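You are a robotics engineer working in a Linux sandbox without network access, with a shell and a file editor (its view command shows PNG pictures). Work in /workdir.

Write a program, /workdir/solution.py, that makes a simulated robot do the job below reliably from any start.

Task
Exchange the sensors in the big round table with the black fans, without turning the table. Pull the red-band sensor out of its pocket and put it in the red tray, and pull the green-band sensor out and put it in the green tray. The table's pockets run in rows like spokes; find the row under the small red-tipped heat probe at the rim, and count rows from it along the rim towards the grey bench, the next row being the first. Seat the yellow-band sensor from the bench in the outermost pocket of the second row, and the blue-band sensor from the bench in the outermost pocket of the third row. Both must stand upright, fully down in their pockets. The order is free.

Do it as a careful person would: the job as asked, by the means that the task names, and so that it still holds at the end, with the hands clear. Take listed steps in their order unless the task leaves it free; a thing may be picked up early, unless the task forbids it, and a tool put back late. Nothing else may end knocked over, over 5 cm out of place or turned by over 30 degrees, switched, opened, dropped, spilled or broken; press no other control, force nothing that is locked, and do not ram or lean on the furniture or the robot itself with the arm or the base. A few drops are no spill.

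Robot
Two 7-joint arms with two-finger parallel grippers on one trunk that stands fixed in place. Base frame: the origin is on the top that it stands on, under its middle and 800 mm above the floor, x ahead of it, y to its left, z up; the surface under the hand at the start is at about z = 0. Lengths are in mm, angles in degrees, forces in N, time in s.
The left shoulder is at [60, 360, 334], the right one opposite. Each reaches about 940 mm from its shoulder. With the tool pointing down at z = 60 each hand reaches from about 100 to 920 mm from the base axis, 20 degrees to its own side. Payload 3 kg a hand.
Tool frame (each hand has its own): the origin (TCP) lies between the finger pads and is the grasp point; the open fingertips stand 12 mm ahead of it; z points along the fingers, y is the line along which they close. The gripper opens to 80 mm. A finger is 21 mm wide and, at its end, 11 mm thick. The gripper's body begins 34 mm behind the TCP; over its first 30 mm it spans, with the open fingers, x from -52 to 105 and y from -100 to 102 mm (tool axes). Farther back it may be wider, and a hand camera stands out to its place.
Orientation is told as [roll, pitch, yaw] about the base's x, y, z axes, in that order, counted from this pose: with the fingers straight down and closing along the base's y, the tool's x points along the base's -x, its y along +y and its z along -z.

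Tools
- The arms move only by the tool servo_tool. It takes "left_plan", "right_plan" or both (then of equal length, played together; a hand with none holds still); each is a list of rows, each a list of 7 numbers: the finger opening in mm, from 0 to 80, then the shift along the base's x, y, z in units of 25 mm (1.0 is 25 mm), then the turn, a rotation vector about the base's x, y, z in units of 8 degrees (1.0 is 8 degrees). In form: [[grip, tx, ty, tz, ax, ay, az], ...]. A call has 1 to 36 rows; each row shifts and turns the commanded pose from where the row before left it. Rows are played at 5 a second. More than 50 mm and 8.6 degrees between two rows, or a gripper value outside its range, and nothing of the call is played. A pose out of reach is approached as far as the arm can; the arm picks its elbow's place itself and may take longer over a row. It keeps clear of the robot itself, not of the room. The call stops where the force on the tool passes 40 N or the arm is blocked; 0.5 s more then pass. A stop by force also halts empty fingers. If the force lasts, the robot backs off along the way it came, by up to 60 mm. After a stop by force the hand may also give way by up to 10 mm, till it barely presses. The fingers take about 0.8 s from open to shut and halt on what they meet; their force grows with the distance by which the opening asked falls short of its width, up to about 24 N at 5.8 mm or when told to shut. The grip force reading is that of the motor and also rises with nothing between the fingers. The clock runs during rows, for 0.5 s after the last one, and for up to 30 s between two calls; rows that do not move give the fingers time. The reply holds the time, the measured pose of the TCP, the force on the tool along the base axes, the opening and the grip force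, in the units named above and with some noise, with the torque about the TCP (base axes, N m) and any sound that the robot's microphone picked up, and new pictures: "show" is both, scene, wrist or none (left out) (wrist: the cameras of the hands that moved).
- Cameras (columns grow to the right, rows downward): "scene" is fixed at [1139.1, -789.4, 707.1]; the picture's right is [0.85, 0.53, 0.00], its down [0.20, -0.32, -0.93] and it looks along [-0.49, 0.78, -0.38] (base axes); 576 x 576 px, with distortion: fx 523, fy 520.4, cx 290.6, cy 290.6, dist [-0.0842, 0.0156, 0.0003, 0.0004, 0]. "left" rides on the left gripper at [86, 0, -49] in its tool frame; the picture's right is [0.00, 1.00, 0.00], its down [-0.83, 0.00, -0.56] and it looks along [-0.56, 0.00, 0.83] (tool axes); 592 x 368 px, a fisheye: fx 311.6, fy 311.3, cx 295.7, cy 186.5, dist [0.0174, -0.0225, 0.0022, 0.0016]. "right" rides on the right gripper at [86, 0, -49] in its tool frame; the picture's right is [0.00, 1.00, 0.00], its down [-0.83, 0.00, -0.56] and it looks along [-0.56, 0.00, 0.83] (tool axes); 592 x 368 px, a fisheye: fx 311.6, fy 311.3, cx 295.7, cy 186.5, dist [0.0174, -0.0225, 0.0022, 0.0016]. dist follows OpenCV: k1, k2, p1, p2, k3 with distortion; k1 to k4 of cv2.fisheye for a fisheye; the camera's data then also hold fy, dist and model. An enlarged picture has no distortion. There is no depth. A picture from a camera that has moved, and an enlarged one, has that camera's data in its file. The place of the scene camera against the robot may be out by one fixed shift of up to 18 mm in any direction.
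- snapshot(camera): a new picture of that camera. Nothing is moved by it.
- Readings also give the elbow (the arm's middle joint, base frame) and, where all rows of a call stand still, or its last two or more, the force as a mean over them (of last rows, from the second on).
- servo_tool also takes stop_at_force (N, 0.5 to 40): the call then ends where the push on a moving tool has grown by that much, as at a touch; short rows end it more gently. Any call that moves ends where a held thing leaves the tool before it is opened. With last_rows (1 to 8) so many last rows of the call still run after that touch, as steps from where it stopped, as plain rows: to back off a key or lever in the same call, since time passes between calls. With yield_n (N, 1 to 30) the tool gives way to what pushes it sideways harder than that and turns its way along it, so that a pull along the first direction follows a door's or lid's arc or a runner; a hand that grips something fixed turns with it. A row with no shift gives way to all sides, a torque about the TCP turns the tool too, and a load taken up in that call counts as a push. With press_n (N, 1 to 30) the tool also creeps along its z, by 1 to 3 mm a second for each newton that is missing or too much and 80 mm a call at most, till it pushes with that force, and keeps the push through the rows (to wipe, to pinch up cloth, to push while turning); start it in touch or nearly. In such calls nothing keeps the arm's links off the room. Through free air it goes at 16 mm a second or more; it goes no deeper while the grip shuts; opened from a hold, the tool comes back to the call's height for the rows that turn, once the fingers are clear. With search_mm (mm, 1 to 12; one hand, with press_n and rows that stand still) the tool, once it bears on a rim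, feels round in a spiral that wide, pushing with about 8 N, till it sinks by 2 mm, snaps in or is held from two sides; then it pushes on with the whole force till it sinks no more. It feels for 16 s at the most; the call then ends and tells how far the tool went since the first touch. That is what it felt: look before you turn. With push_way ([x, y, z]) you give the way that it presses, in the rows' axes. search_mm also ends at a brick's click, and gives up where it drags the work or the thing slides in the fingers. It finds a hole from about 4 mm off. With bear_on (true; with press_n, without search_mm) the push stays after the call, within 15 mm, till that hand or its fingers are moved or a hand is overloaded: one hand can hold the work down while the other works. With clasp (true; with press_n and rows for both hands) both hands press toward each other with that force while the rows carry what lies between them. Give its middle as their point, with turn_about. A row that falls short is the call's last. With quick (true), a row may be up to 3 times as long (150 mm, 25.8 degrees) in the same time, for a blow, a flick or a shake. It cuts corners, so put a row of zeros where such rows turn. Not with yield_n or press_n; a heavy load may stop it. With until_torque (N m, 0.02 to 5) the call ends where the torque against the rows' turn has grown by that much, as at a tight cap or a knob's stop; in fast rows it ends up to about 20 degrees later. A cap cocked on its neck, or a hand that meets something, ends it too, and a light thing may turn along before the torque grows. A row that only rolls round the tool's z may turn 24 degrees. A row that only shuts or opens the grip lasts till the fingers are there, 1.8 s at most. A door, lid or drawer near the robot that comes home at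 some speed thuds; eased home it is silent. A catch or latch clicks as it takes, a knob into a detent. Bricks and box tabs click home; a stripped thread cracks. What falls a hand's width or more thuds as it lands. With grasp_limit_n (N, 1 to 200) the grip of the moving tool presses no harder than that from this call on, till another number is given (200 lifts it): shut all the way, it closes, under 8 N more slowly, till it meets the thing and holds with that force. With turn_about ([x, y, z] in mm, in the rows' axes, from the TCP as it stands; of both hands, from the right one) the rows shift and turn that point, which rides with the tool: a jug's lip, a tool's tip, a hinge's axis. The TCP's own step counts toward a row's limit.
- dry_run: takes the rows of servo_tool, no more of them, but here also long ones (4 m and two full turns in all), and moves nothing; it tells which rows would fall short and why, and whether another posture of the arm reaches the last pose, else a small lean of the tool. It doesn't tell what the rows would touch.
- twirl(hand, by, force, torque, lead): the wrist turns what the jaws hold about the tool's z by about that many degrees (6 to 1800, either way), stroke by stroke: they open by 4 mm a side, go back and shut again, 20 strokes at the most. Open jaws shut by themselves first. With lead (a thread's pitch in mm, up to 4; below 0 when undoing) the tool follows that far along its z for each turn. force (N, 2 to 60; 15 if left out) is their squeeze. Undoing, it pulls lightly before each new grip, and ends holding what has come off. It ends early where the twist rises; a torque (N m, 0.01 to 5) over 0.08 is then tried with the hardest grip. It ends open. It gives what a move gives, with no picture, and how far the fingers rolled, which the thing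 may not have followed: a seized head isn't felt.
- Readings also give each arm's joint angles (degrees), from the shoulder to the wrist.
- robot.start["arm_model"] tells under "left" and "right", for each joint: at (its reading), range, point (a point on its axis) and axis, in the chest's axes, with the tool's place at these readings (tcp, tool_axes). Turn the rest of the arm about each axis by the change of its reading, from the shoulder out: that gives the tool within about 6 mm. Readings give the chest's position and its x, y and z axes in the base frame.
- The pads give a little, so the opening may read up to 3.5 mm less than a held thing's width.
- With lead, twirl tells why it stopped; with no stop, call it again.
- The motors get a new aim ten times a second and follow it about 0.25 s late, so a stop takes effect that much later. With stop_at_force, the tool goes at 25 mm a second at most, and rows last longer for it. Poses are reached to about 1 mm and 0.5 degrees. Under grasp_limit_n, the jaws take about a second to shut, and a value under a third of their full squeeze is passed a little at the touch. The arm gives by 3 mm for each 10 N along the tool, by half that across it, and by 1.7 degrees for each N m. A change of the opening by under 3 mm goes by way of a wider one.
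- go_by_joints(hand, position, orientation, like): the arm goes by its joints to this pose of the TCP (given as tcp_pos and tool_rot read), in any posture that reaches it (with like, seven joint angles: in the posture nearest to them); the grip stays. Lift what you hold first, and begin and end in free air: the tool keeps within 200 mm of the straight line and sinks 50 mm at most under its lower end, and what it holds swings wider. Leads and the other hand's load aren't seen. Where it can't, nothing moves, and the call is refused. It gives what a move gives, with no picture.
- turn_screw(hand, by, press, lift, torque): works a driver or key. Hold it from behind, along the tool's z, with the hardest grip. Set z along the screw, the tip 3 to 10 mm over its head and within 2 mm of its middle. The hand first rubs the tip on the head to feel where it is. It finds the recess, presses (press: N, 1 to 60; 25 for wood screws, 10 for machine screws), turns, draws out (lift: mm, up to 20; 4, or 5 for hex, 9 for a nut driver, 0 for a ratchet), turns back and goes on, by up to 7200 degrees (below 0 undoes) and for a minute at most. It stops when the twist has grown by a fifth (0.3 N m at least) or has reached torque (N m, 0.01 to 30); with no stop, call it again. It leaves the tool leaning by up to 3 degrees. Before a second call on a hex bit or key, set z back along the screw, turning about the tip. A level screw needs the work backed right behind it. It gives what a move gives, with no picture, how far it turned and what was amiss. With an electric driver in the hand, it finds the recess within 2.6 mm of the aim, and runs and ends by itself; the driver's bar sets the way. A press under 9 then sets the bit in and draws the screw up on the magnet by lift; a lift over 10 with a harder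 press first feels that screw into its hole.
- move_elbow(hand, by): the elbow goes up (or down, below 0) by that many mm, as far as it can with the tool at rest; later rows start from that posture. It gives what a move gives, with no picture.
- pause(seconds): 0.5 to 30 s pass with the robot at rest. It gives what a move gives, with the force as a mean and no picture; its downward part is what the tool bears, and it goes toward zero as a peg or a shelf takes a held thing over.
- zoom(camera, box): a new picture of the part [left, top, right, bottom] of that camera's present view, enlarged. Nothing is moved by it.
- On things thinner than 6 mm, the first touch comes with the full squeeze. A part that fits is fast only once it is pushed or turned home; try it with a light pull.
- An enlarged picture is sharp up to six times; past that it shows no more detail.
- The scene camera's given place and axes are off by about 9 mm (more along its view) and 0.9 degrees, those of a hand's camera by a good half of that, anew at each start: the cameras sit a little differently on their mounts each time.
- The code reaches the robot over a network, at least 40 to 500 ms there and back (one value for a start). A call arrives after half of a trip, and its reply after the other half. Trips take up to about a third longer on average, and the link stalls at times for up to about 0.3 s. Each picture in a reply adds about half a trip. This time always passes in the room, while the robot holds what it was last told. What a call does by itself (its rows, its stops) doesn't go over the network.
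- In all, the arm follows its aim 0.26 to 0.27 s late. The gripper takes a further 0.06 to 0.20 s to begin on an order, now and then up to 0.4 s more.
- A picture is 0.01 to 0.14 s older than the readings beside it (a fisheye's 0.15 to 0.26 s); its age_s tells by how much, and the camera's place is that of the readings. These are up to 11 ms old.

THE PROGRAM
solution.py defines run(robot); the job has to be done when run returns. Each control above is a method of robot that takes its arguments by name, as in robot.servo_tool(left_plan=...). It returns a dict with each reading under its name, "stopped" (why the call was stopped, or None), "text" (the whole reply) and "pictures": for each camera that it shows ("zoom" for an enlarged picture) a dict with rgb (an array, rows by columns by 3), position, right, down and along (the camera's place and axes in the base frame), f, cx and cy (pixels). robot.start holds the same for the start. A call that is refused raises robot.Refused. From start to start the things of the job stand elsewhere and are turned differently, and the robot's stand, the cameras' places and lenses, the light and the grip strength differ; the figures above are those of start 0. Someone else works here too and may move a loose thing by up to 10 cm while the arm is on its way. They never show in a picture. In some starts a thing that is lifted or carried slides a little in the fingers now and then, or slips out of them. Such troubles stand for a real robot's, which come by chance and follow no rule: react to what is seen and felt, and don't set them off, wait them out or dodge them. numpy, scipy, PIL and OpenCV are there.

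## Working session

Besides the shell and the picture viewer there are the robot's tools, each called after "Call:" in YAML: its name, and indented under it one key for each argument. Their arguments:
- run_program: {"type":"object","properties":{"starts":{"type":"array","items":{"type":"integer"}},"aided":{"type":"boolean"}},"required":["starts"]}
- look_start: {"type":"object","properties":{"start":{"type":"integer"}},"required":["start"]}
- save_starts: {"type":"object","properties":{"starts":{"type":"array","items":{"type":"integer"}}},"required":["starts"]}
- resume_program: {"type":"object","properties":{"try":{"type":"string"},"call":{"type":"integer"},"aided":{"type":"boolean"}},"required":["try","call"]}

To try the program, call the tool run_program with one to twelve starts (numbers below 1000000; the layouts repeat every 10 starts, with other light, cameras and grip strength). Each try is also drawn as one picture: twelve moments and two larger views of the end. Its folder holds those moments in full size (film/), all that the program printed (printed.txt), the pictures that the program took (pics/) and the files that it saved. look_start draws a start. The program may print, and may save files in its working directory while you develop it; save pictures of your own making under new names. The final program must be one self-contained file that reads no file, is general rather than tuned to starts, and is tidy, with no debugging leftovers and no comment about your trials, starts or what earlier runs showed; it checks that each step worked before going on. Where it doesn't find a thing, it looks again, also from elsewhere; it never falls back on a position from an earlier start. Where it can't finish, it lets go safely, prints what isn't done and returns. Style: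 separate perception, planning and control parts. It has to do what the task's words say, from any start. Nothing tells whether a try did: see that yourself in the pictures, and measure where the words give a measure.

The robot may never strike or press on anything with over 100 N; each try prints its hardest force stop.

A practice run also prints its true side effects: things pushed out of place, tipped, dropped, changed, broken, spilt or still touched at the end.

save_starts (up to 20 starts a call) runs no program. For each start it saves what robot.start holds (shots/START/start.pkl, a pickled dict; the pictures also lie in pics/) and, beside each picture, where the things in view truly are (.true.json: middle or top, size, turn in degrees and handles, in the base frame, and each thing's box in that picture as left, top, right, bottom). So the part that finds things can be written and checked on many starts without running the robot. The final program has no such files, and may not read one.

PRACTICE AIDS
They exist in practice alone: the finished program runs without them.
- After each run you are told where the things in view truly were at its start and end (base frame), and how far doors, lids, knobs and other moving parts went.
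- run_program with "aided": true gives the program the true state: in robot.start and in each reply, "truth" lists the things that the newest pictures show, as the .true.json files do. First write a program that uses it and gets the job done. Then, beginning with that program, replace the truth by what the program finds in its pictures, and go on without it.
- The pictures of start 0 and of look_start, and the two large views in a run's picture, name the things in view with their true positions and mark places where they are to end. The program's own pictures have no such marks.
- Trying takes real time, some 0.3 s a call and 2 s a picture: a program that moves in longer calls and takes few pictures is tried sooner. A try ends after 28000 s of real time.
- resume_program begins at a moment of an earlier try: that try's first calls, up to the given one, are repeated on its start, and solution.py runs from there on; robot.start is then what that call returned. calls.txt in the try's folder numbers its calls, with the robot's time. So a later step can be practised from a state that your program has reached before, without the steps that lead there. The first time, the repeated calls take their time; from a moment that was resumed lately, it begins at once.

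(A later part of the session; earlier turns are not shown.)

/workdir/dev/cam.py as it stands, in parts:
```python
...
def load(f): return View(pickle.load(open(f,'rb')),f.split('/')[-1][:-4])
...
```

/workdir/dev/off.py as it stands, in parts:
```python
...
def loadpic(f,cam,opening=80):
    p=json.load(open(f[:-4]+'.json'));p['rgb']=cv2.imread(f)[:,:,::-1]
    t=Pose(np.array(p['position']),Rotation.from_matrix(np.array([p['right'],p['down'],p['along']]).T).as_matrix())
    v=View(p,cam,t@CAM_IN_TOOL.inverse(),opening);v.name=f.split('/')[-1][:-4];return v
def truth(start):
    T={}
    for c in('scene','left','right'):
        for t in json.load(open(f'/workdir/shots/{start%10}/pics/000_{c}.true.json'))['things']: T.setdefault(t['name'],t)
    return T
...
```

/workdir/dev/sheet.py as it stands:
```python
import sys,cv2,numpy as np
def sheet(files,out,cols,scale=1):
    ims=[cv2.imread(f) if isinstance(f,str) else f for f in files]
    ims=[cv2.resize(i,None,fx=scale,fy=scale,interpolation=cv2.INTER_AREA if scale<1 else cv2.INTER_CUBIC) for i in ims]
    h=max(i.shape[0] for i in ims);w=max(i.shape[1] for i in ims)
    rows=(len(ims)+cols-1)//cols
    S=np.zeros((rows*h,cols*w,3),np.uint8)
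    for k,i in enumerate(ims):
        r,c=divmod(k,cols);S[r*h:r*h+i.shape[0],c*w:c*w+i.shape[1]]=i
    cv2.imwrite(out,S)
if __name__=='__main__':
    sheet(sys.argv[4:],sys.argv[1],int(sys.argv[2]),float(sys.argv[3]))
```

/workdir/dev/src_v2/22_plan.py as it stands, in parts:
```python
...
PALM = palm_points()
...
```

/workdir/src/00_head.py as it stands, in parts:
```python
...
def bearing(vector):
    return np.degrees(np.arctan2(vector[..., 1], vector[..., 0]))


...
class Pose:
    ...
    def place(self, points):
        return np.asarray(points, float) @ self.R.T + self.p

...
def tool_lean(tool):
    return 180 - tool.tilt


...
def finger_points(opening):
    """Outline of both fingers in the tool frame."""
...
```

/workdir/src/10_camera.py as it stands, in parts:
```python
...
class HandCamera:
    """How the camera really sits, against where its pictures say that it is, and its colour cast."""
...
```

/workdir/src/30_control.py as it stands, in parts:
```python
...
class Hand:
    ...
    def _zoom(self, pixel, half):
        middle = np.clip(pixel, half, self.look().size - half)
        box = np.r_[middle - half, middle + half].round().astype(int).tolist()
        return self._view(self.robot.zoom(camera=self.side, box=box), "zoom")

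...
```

Call:
run_program:
  starts: [61,70,72,73]

```text
start 61: the program ran to its end; ended at 1286 s after 1103 calls; force stops 0; side effects: fresh part on the floor; yellow sensor was dropped, not set down; fresh part was dropped, not set down; sensor was dropped, not set down; picture: runs/019_start61/film.png
truly, at the start (base frame, mm): red-band sensor middle [961.0, 304.0, 142.0], turned -41.0 degrees; red sorting tray middle [389.0, 123.0, 15.0], turned 100.0 degrees; green-band sensor middle [820.0, 521.0, 142.0], turned -70.0 degrees; green sorting tray middle [157.0, 7.0, 15.0], turned 87.0 degrees; yellow-band sensor middle [583.0, 355.0, 18.0], turned -32.0 degrees; fifth outer pocket top [901.0, 367.0, 124.0], turned -142.0 degrees; blue-band sensor middle [605.0, 230.0, 18.0], turned 18.0 degrees; fourth outer pocket top [853.0, 440.0, 124.0], turned -152.0 degrees; pocket bar middle [315.0, 370.0, 6.0], turned -90.0 degrees; main switch middle [518.0, -30.0, 65.0], turned to 90.0 degrees (shut 0.0, open 90.0); fan switch middle [518.0, -95.0, 65.0], turned to 0.0 degrees (shut 0.0, open 120.0); pocket bar middle [245.0, 370.0, 6.0], turned -90.0 degrees; belt switch middle [518.0, -163.0, 65.0], turned to 0.0 degrees (shut -50.0, open 50.0); table direction switch middle [518.0, -230.0, 65.0], turned to 0.0 degrees (shut 0.0, open 90.0); reset button middle [579.0, -235.0, 57.0], slid to -0.0 (shut 0.0, open 4.0)
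truly, at the end (base frame, mm): red-band sensor middle [385.0, 125.0, 10.0], turned -107.0 degrees; red sorting tray middle [389.0, 123.0, 15.0], turned 100.0 degrees; green sorting tray middle [157.0, 7.0, 15.0], turned 87.0 degrees; yellow-band sensor middle [902.0, 367.0, 142.0], turned 129.0 degrees; fifth outer pocket top [901.0, 367.0, 124.0], turned -142.0 degrees; blue-band sensor middle [366.0, 246.0, 6.0], turned -1.0 degrees; fourth outer pocket top [853.0, 440.0, 124.0], turned -152.0 degrees; tester contact arm middle [442.0, -392.0, 99.0], turned to 150.0 degrees (shut 0.0, open 150.0); home button middle [518.0, -333.0, 57.0], slid to -0.0 (shut 0.0, open 4.0); test button middle [442.0, -528.0, 42.0], slid to -0.0 (shut 0.0, open 4.0); work carrier middle [279.0, -320.0, 37.0], turned -90.0 degrees; index button middle [518.0, -287.0, 57.0], slid to -0.0 (shut 0.0, open 4.0); sensor tester middle [460.0, -485.0, 46.0], turned -90.0 degrees; emergency stop button middle [600.0, -310.0, 80.0], slid to 0.0 (shut 0.0, open 8.0); pocket bar middle [315.0, 370.0, 6.0], turned -90.0 degrees; table direction switch middle [518.0, -230.0, 65.0], turned to 0.0 degrees (shut 0.0, open 90.0)
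truly, parts that move: main switch turns from 0 (shut) to 90 (open) degrees: 90 at the start, 90 to 90 on the way, 90 at the end; fan switch turns from 0 (shut) to 120 (open) degrees: 0 at the start, 0 to 0 on the way, 0 at the end; belt switch turns from -50 (shut) to 50 (open) degrees: 0 at the start, 0 to 0 on the way, 0 at the end; table direction switch turns from 0 (shut) to 90 (open) degrees: 0 at the start, 0 to 0 on the way, 0 at the end; reset button slides from 0 (shut) to 4 (open) mm: -0 at the start, -0 to -0 on the way, -0 at the end; tester contact arm turns from 0 (shut) to 150 (open) degrees: 150 at the start, 150 to 150 on the way, 150 at the end; home button slides from 0 (shut) to 4 (open) mm: -0 at the start, -0 to -0 on the way, -0 at the end; test button slides from 0 (shut) to 4 (open) mm: -0 at the start, -0 to -0 on the way, -0 at the end
red-band sensor: test drop
red-band sensor: the arm was stopped: stopped in row 7 (left hand): the force on the tool changed by as much as was asked; the commanded pose now lies on the row's line, as far along as the tool got
red-band sensor: the arm was stopped: stopped in row 7 (left hand): the force on the tool changed by as much as was asked; the commanded pose now lies on the row's line, as far along as the tool got
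red-band sensor: the arm was stopped: stopped in row 7 (left hand): the force on the tool changed by as much as was asked; the commanded pose now lies on the row's line, as far along as the tool got
green-band sensor: test drop
green-band sensor: the sensor was not found
blue-band sensor: test drop
blue-band sensor: no free way was found
yellow-band sensor: test drop
red-band sensor: the sensor slipped out of the fingers
red-band sensor: it could not be picked up
red-band sensor: it could not be picked up
red-band sensor: it could not be picked up
green-band sensor: the sensor was not found
blue-band sensor: the arm can't get to its place
green-band sensor: the sensor was not found
blue-band sensor: the arm can't get to its place
Done: red-band sensor in its tray.
NOT DONE: green-band sensor in its tray.
Done: yellow-band sensor seated in row 2.
NOT DONE: blue-band sensor seated in row 3.

start 70: the program ran to its end; ended at 814 s after 561 calls; force stops 0; side effects: none; picture: runs/019_start70/film.png
truly, at the start (base frame, mm): red-band sensor middle [961.0, 304.0, 142.0], turned -41.0 degrees; red sorting tray middle [551.0, 79.0, 16.0], turned 38.0 degrees; green-band sensor middle [819.0, 521.0, 142.0], turned -70.0 degrees; green sorting tray middle [131.0, 170.0, 15.0], turned -67.0 degrees; yellow-band sensor middle [359.0, 236.0, 18.0], turned -78.0 degrees; fifth outer pocket top [901.0, 367.0, 124.0], turned -142.0 degrees; blue-band sensor middle [396.0, 187.0, 18.0], turned 65.0 degrees; fourth outer pocket top [853.0, 440.0, 124.0], turned -152.0 degrees; tester contact arm middle [442.0, -392.0, 99.0], turned to 150.0 degrees (shut 0.0, open 150.0); test button middle [442.0, -528.0, 42.0], slid to -0.0 (shut 0.0, open 4.0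); sensor tester middle [460.0, -485.0, 46.0], turned -90.0 degrees; home button middle [518.0, -333.0, 57.0], slid to -0.0 (shut 0.0, open 4.0); degreaser spray bottle trigger middle [499.0, -815.0, 180.0], turned to -0.0 degrees (shut 0.0, open 20.0); emergency stop button middle [600.0, -310.0, 80.0], slid to 0.0 (shut 0.0, open 8.0); index button middle [518.0, -287.0, 57.0], slid to -0.0 (shut 0.0, open 4.0); sensor tester plug middle [593.0, -710.0, 80.0], turned -90.0 degrees
truly, at the end (base frame, mm): red-band sensor middle [553.0, 77.0, 11.0], turned 23.0 degrees; red sorting tray middle [551.0, 79.0, 16.0], turned 38.0 degrees; green-band sensor middle [205.0, 87.0, 6.0], turned -31.0 degrees; green sorting tray middle [131.0, 170.0, 15.0], turned -67.0 degrees; yellow-band sensor middle [343.0, 32.0, 6.0], turned 78.0 degrees; fifth outer pocket top [901.0, 367.0, 124.0], turned -142.0 degrees; blue-band sensor middle [852.0, 440.0, 142.0], turned 118.0 degrees; fourth outer pocket top [853.0, 440.0, 124.0], turned -152.0 degrees; tester contact arm middle [442.0, -392.0, 99.0], turned to 150.0 degrees (shut 0.0, open 150.0); home button middle [518.0, -333.0, 57.0], slid to -0.0 (shut 0.0, open 4.0); test button middle [442.0, -528.0, 42.0], slid to -0.0 (shut 0.0, open 4.0); work carrier middle [279.0, -320.0, 37.0], turned -90.0 degrees; sensor tester middle [460.0, -485.0, 46.0], turned -90.0 degrees; index button middle [518.0, -287.0, 57.0], slid to -0.0 (shut 0.0, open 4.0); emergency stop button middle [600.0, -310.0, 80.0], slid to 0.0 (shut 0.0, open 8.0); table direction switch middle [518.0, -230.0, 65.0], turned to 0.0 degrees (shut 0.0, open 90.0)
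truly, parts that move: tester contact arm turns from 0 (shut) to 150 (open) degrees: 150 at the start, 150 to 150 on the way, 150 at the end; test button slides from 0 (shut) to 4 (open) mm: -0 at the start, -0 to -0 on the way, -0 at the end; home button slides from 0 (shut) to 4 (open) mm: -0 at the start, -0 to -0 on the way, -0 at the end; degreaser spray bottle trigger turns from 0 (shut) to 20 (open) degrees: -0 at the start, -0 to -0 on the way, -0 at the end; emergency stop button slides from 0 (shut) to 8 (open) mm: 0 at the start, 0 to 0 on the way, 0 at the end; index button slides from 0 (shut) to 4 (open) mm: -0 at the start, -0 to -0 on the way, -0 at the end; table direction switch turns from 0 (shut) to 90 (open) degrees: 0 at the start, 0 to 0 on the way, 0 at the end; main switch turns from 0 (shut) to 90 (open) degrees: 90 at the start, 90 to 90 on the way, 90 at the end
n the tool changed by as much as was asked; the commanded pose now lies on the row's line, as far along as the tool got
yellow-band sensor: the arm was stopped: stopped in row 4 (left hand): the force on the tool changed by as much as was asked; the commanded pose now lies on the row's line, as far along as the tool got
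yellow-band sensor: the arm was stopped: stopped in row 4 (left hand): the force on the tool changed by as much as was asked; the commanded pose now lies on the row's line, as far along as the tool got
yellow-band sensor: the arm was stopped: stopped in row 4 (left hand): the force on the tool changed by as much as was asked; the commanded pose now lies on the row's line, as far along as the tool got
green-band sensor: the arm was stopped: stopped in row 7 (left hand): the force on the tool changed by as much as was asked; the commanded pose now lies on the row's line, as far along as the tool got
green-band sensor: the arm was stopped: stopped in row 7 (left hand): the force on the tool changed by as much as was asked; the commanded pose now lies on the row's line, as far along as the tool got
green-band sensor: the arm was stopped: stopped in row 7 (left hand): the force on the tool changed by as much as was asked; the commanded pose now lies on the row's line, as far along as the tool got
green-band sensor: the arm was stopped: stopped in row 7 (left hand): the force on the tool changed by as much as was asked; the commanded pose now lies on the row's line, as far along as the tool got
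yellow-band sensor: the arm was stopped: stopped in row 4 (left hand): the force on the tool changed by as much as was asked; the commanded pose now lies on the row's line, as far along as the tool got
yellow-band sensor: the arm was stopped: stopped in row 4 (left hand): the force on the tool changed by as much as was asked; the commanded pose now lies on the row's line, as far along as the tool got
yellow-band sensor: the arm was stopped: stopped in row 4 (left hand): the force on the tool changed by as much as was asked; the commanded pose now lies on the row's line, as far along as the tool got
yellow-band sensor: the arm was stopped: stopped in row 4 (left hand): the force on the tool changed by as much as was asked; the commanded pose now lies on the row's line, as far along as the tool got
Done: red-band sensor in its tray.
NOT DONE: green-band sensor in its tray.
NOT DONE: yellow-band sensor seated in row 2.
Done: blue-band sensor seated in row 3.

start 72: the program ran to its end; ended at 769 s after 445 calls; force stops 0; side effects: none; picture: runs/019_start72/film.png
truly, at the start (base frame, mm): red-band sensor middle [961.0, 254.0, 142.0], turned -41.0 degrees; red sorting tray middle [567.0, 112.0, 15.0], turned 132.0 degrees; green-band sensor middle [820.0, 471.0, 142.0], turned -70.0 degrees; green sorting tray middle [345.0, 35.0, 15.0], turned -90.0 degrees; yellow-band sensor middle [412.0, 76.0, 18.0], turned 150.0 degrees; fifth outer pocket top [901.0, 317.0, 124.0], turned -142.0 degrees; blue-band sensor middle [398.0, 170.0, 18.0], turned -105.0 degrees; fourth outer pocket top [853.0, 390.0, 124.0], turned -152.0 degrees; main switch middle [518.0, -80.0, 65.0], turned to 90.0 degrees (shut 0.0, open 90.0); fan switch middle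 [518.0, -145.0, 65.0], turned to 0.0 degrees (shut 0.0, open 120.0); belt switch middle [518.0, -213.0, 65.0], turned to 0.0 degrees (shut -50.0, open 50.0); table direction switch middle [518.0, -280.0, 65.0], turned to 0.0 degrees (shut 0.0, open 90.0); reset button middle [579.0, -285.0, 57.0], slid to -0.0 (shut 0.0, open 4.0); pocket bar middle [315.0, 320.0, 6.0], turned -90.0 degrees; work carrier middle [560.0, 741.0, 93.0], turned -155.0 degrees; bench scale middle [335.0, -135.0, 9.0], turned -90.0 degrees
truly, at the end (base frame, mm): red-band sensor middle [560.0, 111.0, 10.0], turned 104.0 degrees; red sorting tray middle [567.0, 112.0, 15.0], turned 132.0 degrees; green-band sensor middle [358.0, 37.0, 22.0], turned -118.0 degrees; green sorting tray middle [358.0, 38.0, 15.0], turned -87.0 degrees; yellow-band sensor middle [352.0, 179.0, 14.0], turned -148.0 degrees; fifth outer pocket top [901.0, 317.0, 124.0], turned -142.0 degrees; blue-band sensor middle [853.0, 390.0, 142.0], turned -62.0 degrees; fourth outer pocket top [853.0, 390.0, 124.0], turned -152.0 degrees; tester contact arm middle [442.0, -442.0, 99.0], turned to 150.0 degrees (shut 0.0, open 150.0); home button middle [518.0, -383.0, 57.0], slid to -0.0 (shut 0.0, open 4.0); index button middle [518.0, -337.0, 57.0], slid to -0.0 (shut 0.0, open 4.0); work carrier middle [279.0, -370.0, 37.0], turned -90.0 degrees; table direction switch middle [518.0, -280.0, 65.0], turned to 0.0 degrees (shut 0.0, open 90.0); emergency stop button middle [600.0, -360.0, 80.0], slid to 0.0 (shut 0.0, open 8.0); test button middle [442.0, -578.0, 42.0], slid to -0.0 (shut 0.0, open 4.0); dusting brush middle [410.0, -342.0, 8.0], turned -90.0 degrees
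truly, parts that move: main switch turns from 0 (shut) to 90 (open) degrees: 90 at the start, 90 to 90 on the way, 90 at the end; fan switch turns from 0 (shut) to 120 (open) degrees: 0 at the start, 0 to 0 on the way, 0 at the end; belt switch turns from -50 (shut) to 50 (open) degrees: 0 at the start, 0 to 0 on the way, 0 at the end; table direction switch turns from 0 (shut) to 90 (open) degrees: 0 at the start, 0 to 0 on the way, 0 at the end; reset button slides from 0 (shut) to 4 (open) mm: -0 at the start, -0 to -0 on the way, -0 at the end; tester contact arm turns from 0 (shut) to 150 (open) degrees: 150 at the start, 150 to 150 on the way, 150 at the end; home button slides from 0 (shut) to 4 (open) mm: -0 at the start, -0 to -0 on the way, -0 at the end; index button slides from 0 (shut) to 4 (open) mm: -0 at the start, -0 to -0 on the way, -0 at the end
red-band sensor: test drop
green-band sensor: test drop
blue-band sensor: test drop
yellow-band sensor: test drop
yellow-band sensor: the arm was stopped: stopped in row 7 (left hand): the force on the tool changed by as much as was asked; the commanded pose now lies on the row's line, as far along as the tool got
yellow-band sensor: the arm was stopped: stopped in row 7 (left hand): the force on the tool changed by as much as was asked; the commanded pose now lies on the row's line, as far along as the tool got
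yellow-band sensor: the arm was stopped: stopped in row 7 (left hand): the force on the tool changed by as much as was asked; the commanded pose now lies on the row's line, as far along as the tool got
yellow-band sensor: the arm was stopped: stopped in row 7 (left hand): the force on the tool changed by as much as was asked; the commanded pose now lies on the row's line, as far along as the tool got
yellow-band sensor: the arm was stopped: stopped in row 7 (left hand): the force on the tool changed by as much as was asked; the commanded pose now lies on the row's line, as far along as the tool got
yellow-band sensor: the arm was stopped: stopped in row 7 (left hand): the force on the tool changed by as much as was asked; the commanded pose now lies on the row's line, as far along as the tool got
yellow-band sensor: the arm was stopped: stopped in row 7 (left hand): the force on the tool changed by as much as was asked; the commanded pose now lies on the row's line, as far along as the tool got
yellow-band sensor: the arm was stopped: stopped in row 7 (left hand): the force on the tool changed by as much as was asked; the commanded pose now lies on the row's line, as far along as the tool got
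yellow-band sensor: the arm was stopped: stopped in row 7 (left hand): the force on the tool changed by as much as was asked; the commanded pose now lies on the row's line, as far along as the tool got
yellow-band sensor: the arm was stopped: stopped in row 7 (left hand): the force on the tool changed by as much as was asked; the commanded pose now lies on the row's line, as far along as the tool got
yellow-band sensor: the arm was stopped: stopped in row 7 (left hand): the force on the tool changed by as much as was asked; the commanded pose now lies on the row's line, as far along as the tool got
Done: red-band sensor in its tray.
Done: green-band sensor in its tray.
NOT DONE: yellow-band sensor seated in row 2.
Done: blue-band sensor seated in row 3.

start 73: the program ran to its end; ended at 984 s after 885 calls; force stops 0; side effects: sensor on the floor; fresh part was dropped, not set down; sensor was dropped, not set down; yellow sensor was dropped, not set down; picture: runs/019_start73/film.png
truly, at the start (base frame, mm): red-band sensor middle [961.0, 354.0, 142.0], turned -41.0 degrees; red sorting tray middle [443.0, 214.0, 15.0], turned -166.0 degrees; green-band sensor middle [820.0, 571.0, 142.0], turned -70.0 degrees; green sorting tray middle [120.0, 127.0, 15.0], turned -159.0 degrees; yellow-band sensor middle [367.0, 550.0, 18.0], turned 54.0 degrees; fifth outer pocket top [901.0, 417.0, 124.0], turned -142.0 degrees; blue-band sensor middle [536.0, 491.0, 18.0], turned 95.0 degrees; fourth outer pocket top [853.0, 490.0, 124.0], turned -152.0 degrees; main switch middle [518.0, 20.0, 65.0], turned to 90.0 degrees (shut 0.0, open 90.0); fan switch middle [518.0, -45.0, 65.0], turned to 0.0 degrees (shut 0.0, open 120.0); belt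 switch middle [518.0, -113.0, 65.0], turned to 0.0 degrees (shut -50.0, open 50.0); table direction switch middle [518.0, -180.0, 65.0], turned to 0.0 degrees (shut 0.0, open 90.0); reset button middle [579.0, -185.0, 57.0], slid to -0.0 (shut 0.0, open 4.0); emergency stop button middle [600.0, -260.0, 80.0], slid to 0.0 (shut 0.0, open 8.0); pocket bar middle [315.0, 420.0, 6.0], turned -90.0 degrees
truly, at the end (base frame, mm): red sorting tray middle [443.0, 214.0, 15.0], turned -166.0 degrees; green-band sensor middle [121.0, 127.0, 10.0], turned -143.0 degrees; green sorting tray middle [120.0, 127.0, 15.0], turned -159.0 degrees; yellow-band sensor middle [901.0, 417.0, 142.0], turned -51.0 degrees; fifth outer pocket top [901.0, 417.0, 124.0], turned -142.0 degrees; blue-band sensor middle [852.0, 490.0, 142.0], turned -62.0 degrees; fourth outer pocket top [853.0, 490.0, 124.0], turned -152.0 degrees; tester contact arm middle [442.0, -342.0, 99.0], turned to 150.0 degrees (shut 0.0, open 150.0); test button middle [442.0, -478.0, 42.0], slid to -0.0 (shut 0.0, open 4.0); sensor tester middle [460.0, -435.0, 46.0], turned -90.0 degrees; home button middle [518.0, -283.0, 57.0], slid to -0.0 (shut 0.0, open 4.0); work carrier middle [279.0, -270.0, 37.0], turned -90.0 degrees; index button middle [518.0, -237.0, 57.0], slid to -0.0 (shut 0.0, open 4.0); emergency stop button middle [600.0, -260.0, 80.0], slid to 0.0 (shut 0.0, open 8.0); folded cleaning cloth middle [290.0, -500.0, 8.0], turned -90.0 degrees; degreaser spray bottle trigger middle [499.0, -765.0, 180.0], turned to -0.0 degrees (shut 0.0, open 20.0)
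truly, parts that move: main switch turns from 0 (shut) to 90 (open) degrees: 90 at the start, 90 to 90 on the way, 90 at the end; fan switch turns from 0 (shut) to 120 (open) degrees: 0 at the start, 0 to 0 on the way, 0 at the end; belt switch turns from -50 (shut) to 50 (open) degrees: 0 at the start, 0 to 0 on the way, 0 at the end; table direction switch turns from 0 (shut) to 90 (open) degrees: 0 at the start, 0 to 0 on the way, 0 at the end; reset button slides from 0 (shut) to 4 (open) mm: -0 at the start, -0 to -0 on the way, -0 at the end; emergency stop button slides from 0 (shut) to 8 (open) mm: 0 at the start, 0 to 0 on the way, 0 at the end; tester contact arm turns from 0 (shut) to 150 (open) degrees: 150 at the start, 150 to 150 on the way, 150 at the end; test button slides from 0 (shut) to 4 (open) mm: -0 at the start, -0 to -0 on the way, -0 at the end
red-band sensor: test drop
red-band sensor: the sensor was not found
green-band sensor: test drop
blue-band sensor: no free way was found
yellow-band sensor: test drop
red-band sensor: the sensor was not found
red-band sensor: the sensor was not found
NOT DONE: red-band sensor in its tray.
Done: green-band sensor in its tray.
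Done: yellow-band sensor seated in row 2.
Done: blue-band sensor seated in row 3.
```

```bash
cd /workdir; for s in 72 70; do echo == $s; sed -n '2,400p' runs/019_start$s/log.txt | sed 's/stopped in row \([0-9]*\) (left hand): the force on the tool changed by as much as[ a-z]* at/r\1/; s/the arm was stopped.*/stopped/' | grep -v "_check\|! [0-9]* seat\|back_off" | cut -c1-150 | awk '/DROP/{n=0} {n++; if(n<19) print}' ; done
```

```text
== 72
  #62 confirm red True [962.8 253.7 122.6] y138.8 t0.0
  #65 confirm red True [962.8 253.7 123. ] y138.9 t0.0
#67 t130 close red True w25.2 h26 l50 load [-18.8  -0.   19.7] q[   9.   76.    0.   36.  -52.   35. -110.]
  REFUSED 69 it found no way there; nothing moved {'position': array([353.5, 149.1, 300. ]), 'like': array([  16.2,  -34. ,    0. ,  163.6, -116.5,  -
DROP red [353.5 149.1 300. ]
#72 t141 release [354.6 148.6 272.7] y78.9 t4.3
  #76 tray red [569.4 111.3   0. ] y132.6 t0.0
#85 in place red False
    #119 lying_sensor [195.4 107.6   6.4] [175.  125.1   5.5] y39.5 t90.0
  #119 found red [175.  125.1   5.5] y39.5 t90.0
    #123 lying_sensor [191.8 104.7   5.5] [173.9 124.1   5.5] y43.0 t90.0
  #123 confirm red True [173.9 124.1   5.5] y43.0 t90.0
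    #126 lying_sensor [191.9 104.7   5.5] [175.8 125.7   5.5] y38.2 t90.0
  #126 confirm red True [175.8 125.7   5.5] y38.2 t90.0
#128 t207 close red True w26.6 h128 l35 load [17.2  0.  26.2] q[ 60.  20.   0. 150.   7.  45.   2.]
  #133 tray red [567.1 111.2   0. ] y132.1 t0.0
#135 t225 release [551.2 109.4   7.3] y102.3 t55.0
  #139 tray red [567.3 111.2   0. ] y132.7 t0.0
#140 in place red True
  #145 confirm green True [821.2 470.9 122.6] y109.7 t0.0
  #148 confirm green True [820.9 470.9 123.4] y109.9 t0.0
#150 t255 close green True w26.5 h20 l45 load [-17.3  -0.   21.3] q[-13.  43.  -1.  92. -83.   4. -92.]
DROP green [261.1  33.9  70. ]
#154 t264 release [257.8  35.7  42.8] y72.4 t13.7
  #158 tray green [346.3  34.2   0. ] y90.0 t0.0
#167 in place green False
  #173 found green [256.1  34.7   7.5] y72.1 t0.0
  #180 confirm green True [257.2  35.6  10.9] y72.2 t0.0
  #183 confirm green True [256.9  35.3  11. ] y72.2 t0.0
#185 t308 close green True w26.7 h162 l0 load [ 0.   0.  28.5] q[ 55.  15.   2. 158.  -4.   8.  44.]
  #190 tray green [345.5  34.7   0. ] y89.5 t0.0
  #192 t326 STOP r14 [344.8  34.3  35.8] short [-0.2  0.  -3.3] F [-0.4 -0.5  0.6] w26.7
#193 t327 release [344.8  34.2   7.3] y59.3 t0.2
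  #197 tray green [345.7  34.8   0. ] y89.8 t0.0
#198 in place green True
  #205 confirm blue True [398.8 169.3  -1.2] y75.2 t0.0
  #208 confirm blue True [398.8 169.4  -1.2] y75.2 t0.0
#210 t350 close blue True w26.6 h165 l30 load [-12.2  -0.   25.2] q[ 28.  25.  -0. 135.   8.  49.   5.]
  #214 load False [-12.2  -0.   25.2] [0. 0. 0.] w26.6 at [423.3 163.7  66.7] y75.1 t0.1
DROP blue [300.  139.9  70. ]
#216 t361 release [301.2 140.3  42.2] y-75.6 t1.4
  #224 found blue [302.2 140.1  -0.9] y104.4 t0.0
  #231 confirm blue True [301.5 139.4  -0.9] y104.4 t0.0
  #234 confirm blue True [301.6 139.6  -0.9] y104.4 t0.0
#236 t395 close blue True w26.8 h-166 l40 load [-15.7  -0.   22.8] q[ 30.  22.   1. 146.  37.  49.  12.]
  #240 load True [-17.2  -1.2  24.7] [ 0.   0.7 -0. ] w26.8 at [332.8 145.4  59.4] y104.4 t0.8
  #244 pocket [854.5 389.8 124.4] y-62.1 t0.0
  #245 load True [-18.3   1.1  27.5] [-0.   0.2  0. ] w26.8 at [827.7 374.4 184.4] y-62.8 t0.6
  #248 load True [-18.6   1.1  27.6] [-0.1  0.1  0.1] w26.8 at [854.1 390.2 143.3] y-62.4 t0.0
  #250 t421 STOP r8 [850.8 389.  156.1] short [ 0.2  0.2 -1. ] F [-0.8  0.3  1.2] w26.8
  #251 load False [-18.6   1.1  27.6] [-0.1  0.1  0.1] w26.8 at [854.3 389.8 123. ] y-61.9 t0.1
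#251 t423 release [854.3 389.8 123. ] y-61.9 t0.1
  #256 confirm blue True [854.  389.8 122.7] y-61.8 t0.0
  #257 pocket [854.2 390.  123.8] y-62.1 t0.0
#257 in place blue True
  #264 confirm yellow True [413.3  75.   -1.8] y150.1 t0.0
  #267 confirm yellow True [413.6  74.9  -1.9] y149.8 t0.0
DROP yellow [273.8 118.5 100. ]
#275 t474 release [278.4 122.4  70. ] y37.3 t10.6
 ! 277 let_go test drop
    #299 lying_sensor [344.1 173.   25.4] [365.9 190.4  14. ] y-138.6 t90.0
  #299 found yellow [365.9 190.4  14. ] y-138.6 t90.0
    #303 lying_sensor [346.1 173.   14. ] [367.5 188.8  14. ] y-143.6 t90.0
  #303 confirm yellow True [367.5 188.8  14. ] y-143.6 t90.0
    #306 lying_sensor [346.3 173.1  14. ] [366.6 190.4  14. ] y-139.3 t90.0
  #306 confirm yellow True [366.6 190.4  14. ] y-139.3 t90.0
  #307 t516 STOP r7 [346.2 172.7  19.8] short [ 2.8  2.5 -2.5] F [0.  0.3 1.1] w24.6
 ! 307 take stopped
    #312 lying_sensor [346.6 173.1  14. ] [367.5 188.9  14. ] y-143.4 t90.0
  #312 confirm yellow True [367.5 188.9  14. ] y-143.4 t90.0
    #315 lying_sensor [346.3 173.1  14. ] [365.1 191.8  14. ] y-135.5 t90.0
  #315 confirm yellow True [365.1 191.8  14. ] y-135.5 t90.0
  #316 t531 STOP r7 [348.  174.9  19.8] short [ 0.5  0.6 -2.5] F [-0.2 -1.1  0.3] w24.6
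 ! 316 take stopped
    #321 lying_sensor [346.3 173.3  14. ] [366.6 189.9  14. ] y-140.3 t90.0
== 70
  #60 confirm red True [962.2 303.4 123.7] y138.6 t0.0
  #63 confirm red True [962.2 303.5 124.3] y138.6 t0.0
#65 t117 close red True w25.7 h29 l50 load [-18.8  -0.   19.7] q[   6.   72.   -1.   43.  -53.   32. -107.]
DROP red [242.4  81.8 300. ]
#69 t127 release [232.6  85.8 275. ] y86.1 t29.4
  #76 tray red [551.9  79.8   0. ] y38.4 t0.0
#85 in place red False
    #117 lying_sensor [501.4 125.    4.2] [520.9 108.3   5.5] y-134.2 t90.0
  #117 found red [520.9 108.3   5.5] y-134.2 t90.0
    #121 lying_sensor [502.  126.7   5.5] [520.8 108.5   5.5] y-131.4 t90.0
  #121 confirm red True [520.8 108.5   5.5] y-131.4 t90.0
    #126 lying_sensor [501.  125.9   5.5] [520.2 107.3   5.5] y-135.5 t90.0
  #126 confirm red True [520.2 107.3   5.5] y-135.5 t90.0
    #129 lying_sensor [501.7 126.1   5.5] [520.7 108.1   5.5] y-133.0 t90.0
  #129 confirm red True [520.7 108.1   5.5] y-133.0 t90.0
#131 t188 close red True w26.8 h-43 l15 load [-20.3  -0.   16. ] q[ 36.  31.   1. 133.  72.   1. -78.]
  #136 tray red [552.1  77.6   0. ] y38.6 t0.0
  #138 t205 STOP r16 [550.8  81.4  26.8] short [ 0.3  0.3 -1.5] F [0.2 0.4 0.5] w26.8
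#139 t206 release [558.9  62.7  10.8] y-156.8 t75.0
  #143 tray red [552.5  77.    0. ] y38.9 t0.0
#144 in place red True
DROP green [232.1  86.3 100. ]
#158 t247 release [228.1  88.3  73.2] y61.6 t15.3
  #165 tray green [130.8 170.3   0. ] y113.1 t0.0
#170 in place green False
    #191 lying_sensor [202.4  78.5   6.7] [215.3 101.6   5.5] y-31.9 t90.0
  #191 found green [215.3 101.6   5.5] y-31.9 t90.0
    #195 lying_sensor [201.4  79.1   5.5] [216.6 100.8   5.5] y-35.6 t90.0
  #195 confirm green True [216.6 100.8   5.5] y-35.6 t90.0
    #198 lying_sensor [201.2  79.3   5.5] [215.4 101.1   5.5] y-32.5 t90.0
  #198 confirm green True [215.4 101.1   5.5] y-32.5 t90.0
  #199 t290 STOP r7 [198.6  73.7  23.3] short [ 1.2  2.8 -6.2] F [-0.7  0.   0.8] w39.5
 ! 199 take stopped
    #204 lying_sensor [201.2  78.8   5.5] [216.6 100.9   5.5] y-33.7 t90.0
  #204 confirm green True [216.6 100.9   5.5] y-33.7 t90.0
    #207 lying_sensor [201.9  79.    5.5] [215.1 101.1   5.5] y-32.5 t90.0
  #207 confirm green True [215.1 101.1   5.5] y-32.5 t90.0
  #208 t303 STOP r6 [197.5  73.4  22.2] short [ 2.   3.1 -5.1] F [-0.2  0.2  0.5] w39.5
 ! 208 take stopped
DROP blue [306.1 141.   70. ]
#235 t341 release [308.9 140.3  41.7] y-116.1 t0.4
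  #243 found blue [310.7 138.8   0.4] y63.8 t0.0
  #249 confirm blue True [310.6 138.7  -0.1] y63.8 t0.0
  #252 confirm blue True [310.7 138.5   0.1] y63.9 t0.0
#254 t370 close blue True w26.6 h154 l40 load [-15.7  -0.   22.8] q[ 40.  25.  -2. 138.  10.  57.   3.]
  #258 load True [-15.9  -0.1  23.8] [-0.1  0.6  0.1] w26.6 at [338.6 125.   63.7] y63.8 t0.5
  #262 pocket [853.8 440.1 125. ] y-62.2 t0.0
  #263 load True [-15.    0.4  24.6] [ 0.   0.4 -0. ] w26.6 at [826.6 425.5 187.3] y-62.5 t0.2
  #266 load True [-14.1   0.7  23.4] [ 0.  -0.1 -0. ] w26.6 at [853.6 440.1 146.1] y-62.6 t0.6
  #268 t391 STOP r7 [849.1 438.1 152.5] short [ 0.5  0.6 -3.1] F [-0.4 -0.6  0.6] w26.6
  #269 load False [-14.1   0.7  23.4] [ 0.  -0.1 -0. ] w26.6 at [853.3 439.7 125.5] y-62.0 t0.2
#269 t392 release [853.3 439.7 125.5] y-62.0 t0.2
  #274 confirm blue True [853.3 439.9 123.9] y-62.2 t0.0
  #275 pocket [854.  440.1 124.7] y-62.1 t0.0
#275 in place blue True
  #280 confirm yellow True [360.  235.1   0. ] y101.8 t0.0
  #283 confirm yellow True [360.  235.2   0.1] y101.8 t0.0
DROP yellow [299.4  78.2 100. ]
#291 t430 release [306.8  77.   71.6] y-109.0 t8.3
    #313 lying_sensor [316.3  71.6   2.9] [290.6  77.2   5.5] y79.2 t90.0
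  #313 found yellow [290.6  77.2   5.5] y79.2 t90.0
    #318 lying_sensor [316.5  72.3   5.5] [290.8  76.8   5.5] y81.1 t90.0
  #318 confirm yellow True [290.8  76.8   5.5] y81.1 t90.0
    #321 lying_sensor [316.9  72.7   5.5] None
  #321 confirm yellow False [290.8  76.8   5.5] y81.1 t90.0
    #329 lying_sensor [316.9  72.7   5.5] None
  #329 confirm yellow False [290.8  76.8   5.5] y81.1 t90.0
    #349 lying_sensor [352.3  29.9   3.7] [325.6  34.4   5.5] y79.9 t90.0
  #349 found yellow [325.6  34.4   5.5] y79.9 t90.0
    #353 lying_sensor [351.6  29.8   5.5] [325.5  34.5   5.5] y78.9 t90.0
  #353 confirm yellow True [325.5  34.5   5.5] y78.9 t90.0
    #356 lying_sensor [351.4  29.4   5.5] [325.1  34.4   5.5] y81.4 t90.0
  #356 confirm yellow True [325.1  34.4   5.5] y81.4 t90.0
  #357 t498 STOP r4 [350.5  28.5  31.5] short [ -2.9   2.5 -16.4] F [1.6 0.8 0.4] w39.9
 ! 357 take stopped
```

```bash
cd /workdir; cat > dev/near.py <<'E'
import sys,glob,pickle,json,cv2,numpy as np
sys.path.insert(0,'/workdir/dev')
from sheet import sheet
def find(run,k,name='lying_sensor'):
    d,a=pickle.load(open(f'/workdir/runs/{run}/{name}_{k}.pkl','rb'))
    best=None
    for f in sorted(glob.glob(f'/workdir/runs/{run}/pics/*_zoom.json')):
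        j=json.load(open(f));R=np.array([j['right'],j['down'],j['along']]).T
        e=np.abs(np.array(j['position'])-d['told'][0]).max()+100*np.abs(R-d['told'][1]).max()
        if best is None or e<best[0]-1e-6: best=(e,f[:-5]+'.png')
    return best[1],d,a
if __name__=='__main__':
    fs=[find(*x.split(':'))[0] for x in sys.argv[1:]];print(fs)
    sheet(fs,'/workdir/dev/a.png',4,0.7)
E
python dev/near.py 019_start72:303 019_start72:306 019_start70:195 019_start70:198 019_start70:318 019_start70:321 019_start70:353 019_start70:356
```

```text
['/workdir/runs/019_start72/pics/345_zoom.png', '/workdir/runs/019_start72/pics/348_zoom.png', '/workdir/runs/019_start70/pics/225_zoom.png', '/workdir/runs/019_start70/pics/228_zoom.png', '/workdir/runs/019_start70/pics/356_zoom.png', '/workdir/runs/019_start70/pics/360_zoom.png', '/workdir/runs/019_start70/pics/393_zoom.png', '/workdir/runs/019_start70/pics/396_zoom.png']
```

View /workdir/dev/a.png

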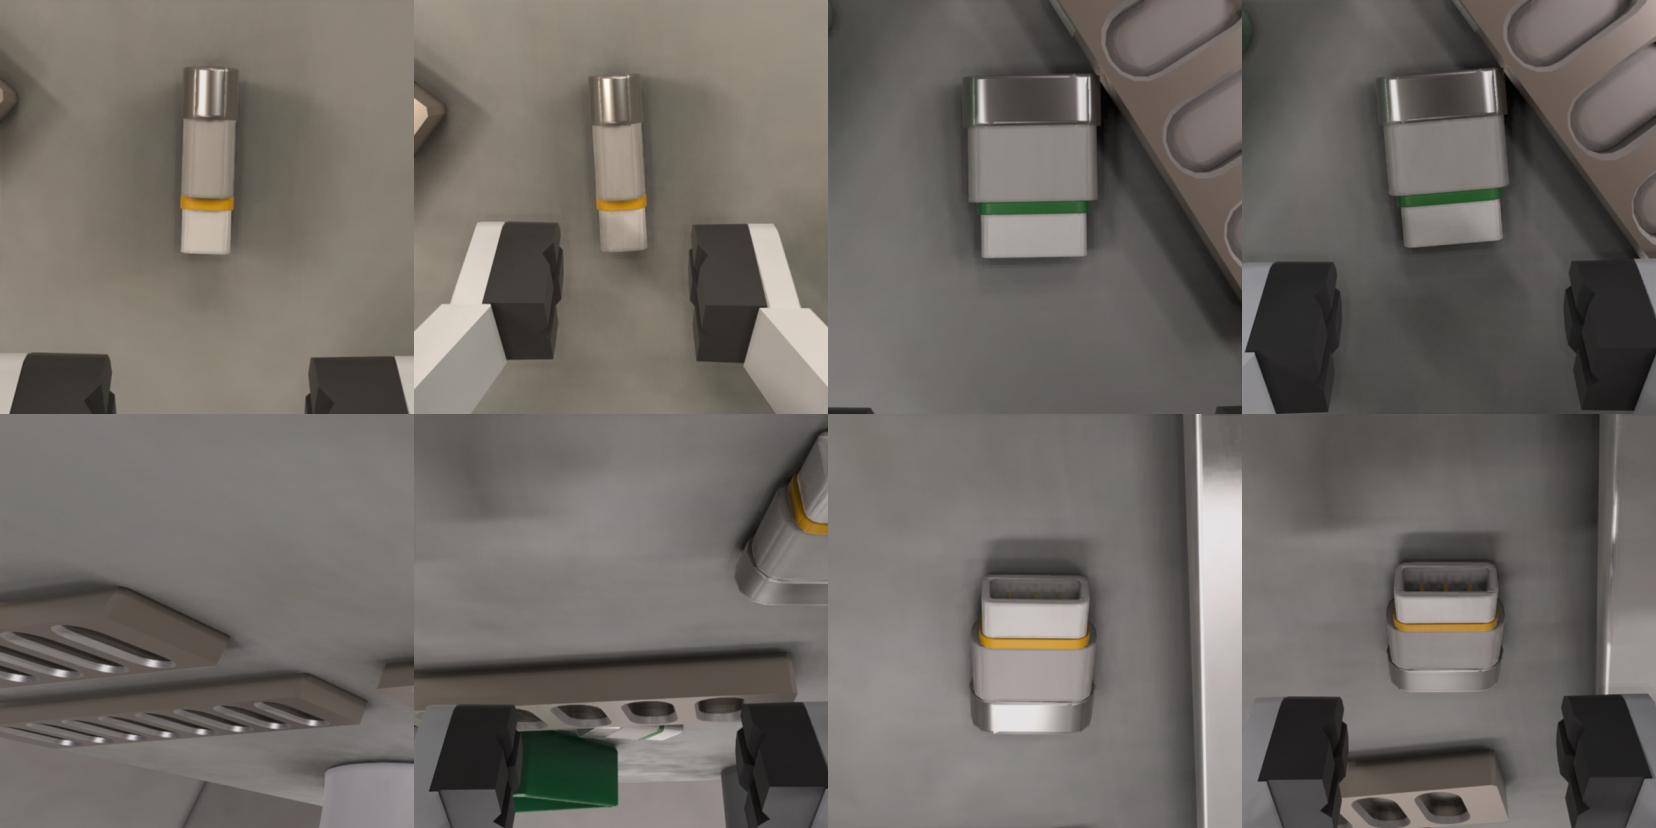

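```bash
cd /workdir; ls runs/019_start72/pics | sed -n '/34[0-9]_/p' | tr '\n' ' '; ls runs/019_start72/film; python - <<'E'
import json,numpy as np
exec(open('/workdir/dev/off.py').read())
cam=HandCamera(np.zeros((2,2,3)))
v=loadpic('/workdir/runs/019_start72/pics/347_left.png',cam,24);t=v.hand
print(t.p,bearing(t.R[:,2]),tool_lean(t),t.R)
g=Pose(np.array([346.2,172.7,19.8]),t.R);P=g.place(PALM);print(P[P[:,2].argsort()[:6]]);P=g.place(finger_points(24.6));print(P[P[:,2].argsort()[:3]])
for k,x in truth(2).items():
    if 'bar' in k or 'scale' in k: print(x)
E
python dev/sheet.py dev/a.png 2 1 runs/019_start72/pics/342_left.png runs/019_start72/pics/347_left.png $(ls runs/019_start72/film/* | sed -n '9,10p')
```

```text
341_zoom.json 341_zoom.png 344_left.json 344_left.png 345_zoom.json 345_zoom.png 347_left.json 347_left.png 348_zoom.json 348_zoom.png 00_0s.png
01_29s.png
02_68s.png
03_90s.png
04_130s.png
05_184s.png
06_243s.png
07_340s.png
08_427s.png
09_527s.png
10_725s.png
11_769s.png
[336.66 164.44  40.05] 36.415725364085425 35.10980090883248 [[ 0.66  0.59  0.46]
 [ 0.48 -0.81  0.34]
 [ 0.58 -0.   -0.82]]
[[299.76 121.3   25.86]
 [295.62 126.94  25.87]
 [291.48 132.59  25.89]
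 [287.34 138.24  25.9 ]
 [283.21 143.88  25.92]
 [303.55 124.07  29.16]]
[[360.69 150.76   4.17]
 [357.93 154.52   4.18]
 [355.18 158.29   4.19]]
{'name': 'pocket bar', 'centre': [315.0, 320.0, 6.0], 'size': [200.0, 37.0, 12.0], 'yaw': -90.0, 'tilt': 0, 'foot_top_z': [0.0, 12.0], 'box': [221, 343, 297, 366]}
{'name': 'bench scale', 'centre': [335.0, -135.0, 9.0], 'size': [170.0, 220.0, 18.0], 'yaw': -90.0, 'tilt': 0, 'foot_top_z': [0.0, 18.0], 'box': [13, 370, 117, 415]}[ WARN:0@0.010] global loadsave.cpp:275 findDecoder imread_('runs/019_start72/pics/342_left.png'): can't open/read file: check file path/integrity
Traceback (most recent call last):
  File "/workdir/dev/sheet.py", line 12, in <module>
    sheet(sys.argv[4:],sys.argv[1],int(sys.argv[2]),float(sys.argv[3]))
    ~~~~~^^^^^^^^^^^^^^^^^^^^^^^^^^^^^^^^^^^^^^^^^^^^^^^^^^^^^^^^^^^^^^
  File "/workdir/dev/sheet.py", line 4, in sheet
    ims=[cv2.resize(i,None,fx=scale,fy=scale,interpolation=cv2.INTER_AREA if scale<1 else cv2.INTER_CUBIC) for i in ims]
         ~~~~~~~~~~^^^^^^^^^^^^^^^^^^^^^^^^^^^^^^^^^^^^^^^^^^^^^^^^^^^^^^^^^^^^^^^^^^^^^^^^^^^^^^^^^^^^^^^
cv2.error: OpenCV(4.12.0) /io/opencv/modules/imgproc/src/resize.cpp:4208: error: (-215:Assertion failed) !ssize.empty() in function 'resize'
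```

View /workdir/dev/a.png

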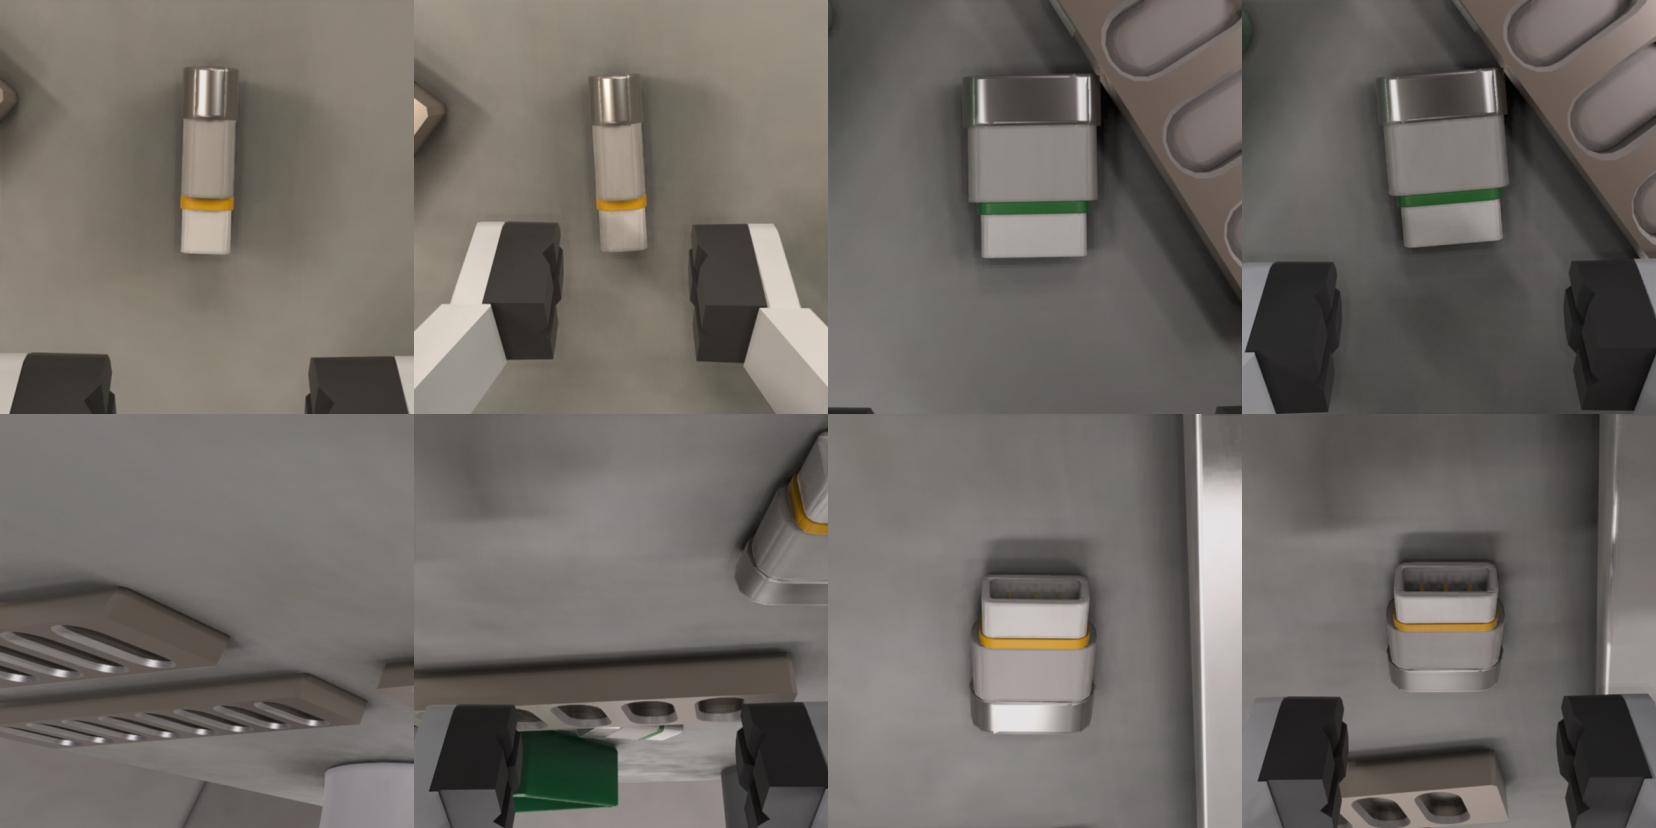

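```bash
cd /workdir; python dev/sheet.py dev/a.png 2 1 runs/019_start72/pics/344_left.png runs/019_start72/pics/347_left.png runs/019_start72/film/09_527s.png runs/019_start72/film/10_725s.png; grep -n "STOP" runs/019_start72/log.txt | sed 's/stopped in row \([0-9]*\) (left hand): the force on the tool changed by as much as[ a-z]* at/r\1/' | cut -c1-130 | head -20;  grep -n "tray green" runs/019_start72/log.txt
```

```text
35:  #192 t326 STOP r14 [344.8  34.3  35.8] short [-0.2  0.  -3.3] F [-0.4 -0.5  0.6] w26.7
55:  #250 t421 STOP r8 [850.8 389.  156.1] short [ 0.2  0.2 -1. ] F [-0.8  0.3  1.2] w26.8
76:  #307 t516 STOP r7 [346.2 172.7  19.8] short [ 2.8  2.5 -2.5] F [0.  0.3 1.1] w24.6
85:  #316 t531 STOP r7 [348.  174.9  19.8] short [ 0.5  0.6 -2.5] F [-0.2 -1.1  0.3] w24.6
94:  #325 t546 STOP r7 [348.4 173.7  19.6] short [ 0.4  1.8 -2.3] F [ 0.5 -0.2  1.1] w24.6
110:  #348 t596 STOP r7 [347.5 174.2  19.7] short [ 1.3  1.  -2.4] F [ 0.4 -1.   0.1] w24.2
119:  #357 t612 STOP r7 [349.1 174.1  19.5] short [-0.   0.7 -2.2] F [0.8 0.2 1.4] w24.2
128:  #366 t627 STOP r7 [349.1 173.1  19.7] short [ 0.   2.1 -2.4] F [ 0.3  0.3 -0.5] w24.2
137:  #375 t642 STOP r7 [348.4 173.8  19.7] short [ 0.6  1.4 -2.4] F [0.1 0.6 1. ] w24.2
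153:  #398 t683 STOP r7 [346.8 173.3  19.7] short [ 1.8  1.7 -2.4] F [0.3 0.9 1.7] w24.2
162:  #408 t700 STOP r7 [346.7 175.   20. ] short [ 2.1  0.4 -2.7] F [-0.2 -0.1  0.3] w24.2
171:  #418 t718 STOP r7 [346.1 174.   19.4] short [ 2.7  1.2 -2.1] F [0.  0.2 1.1] w24.2
180:  #427 t733 STOP r7 [347.7 175.   19.4] short [ 1.1  0.3 -2.1] F [ 0.6 -0.7  0.5] w24.2
28:  #158 tray green [346.3  34.2   0. ] y90.0 t0.0
34:  #190 tray green [345.5  34.7   0. ] y89.5 t0.0
37:  #197 tray green [345.7  34.8   0. ] y89.8 t0.0
104:  #339 tray green [352.   35.2   0. ] y91.3 t0.0
147:  #389 tray green [355.9  37.    0. ] y92.4 t0.0
190:  #441 tray green [359.7  37.7   0. ] y92.5 t0.0
```

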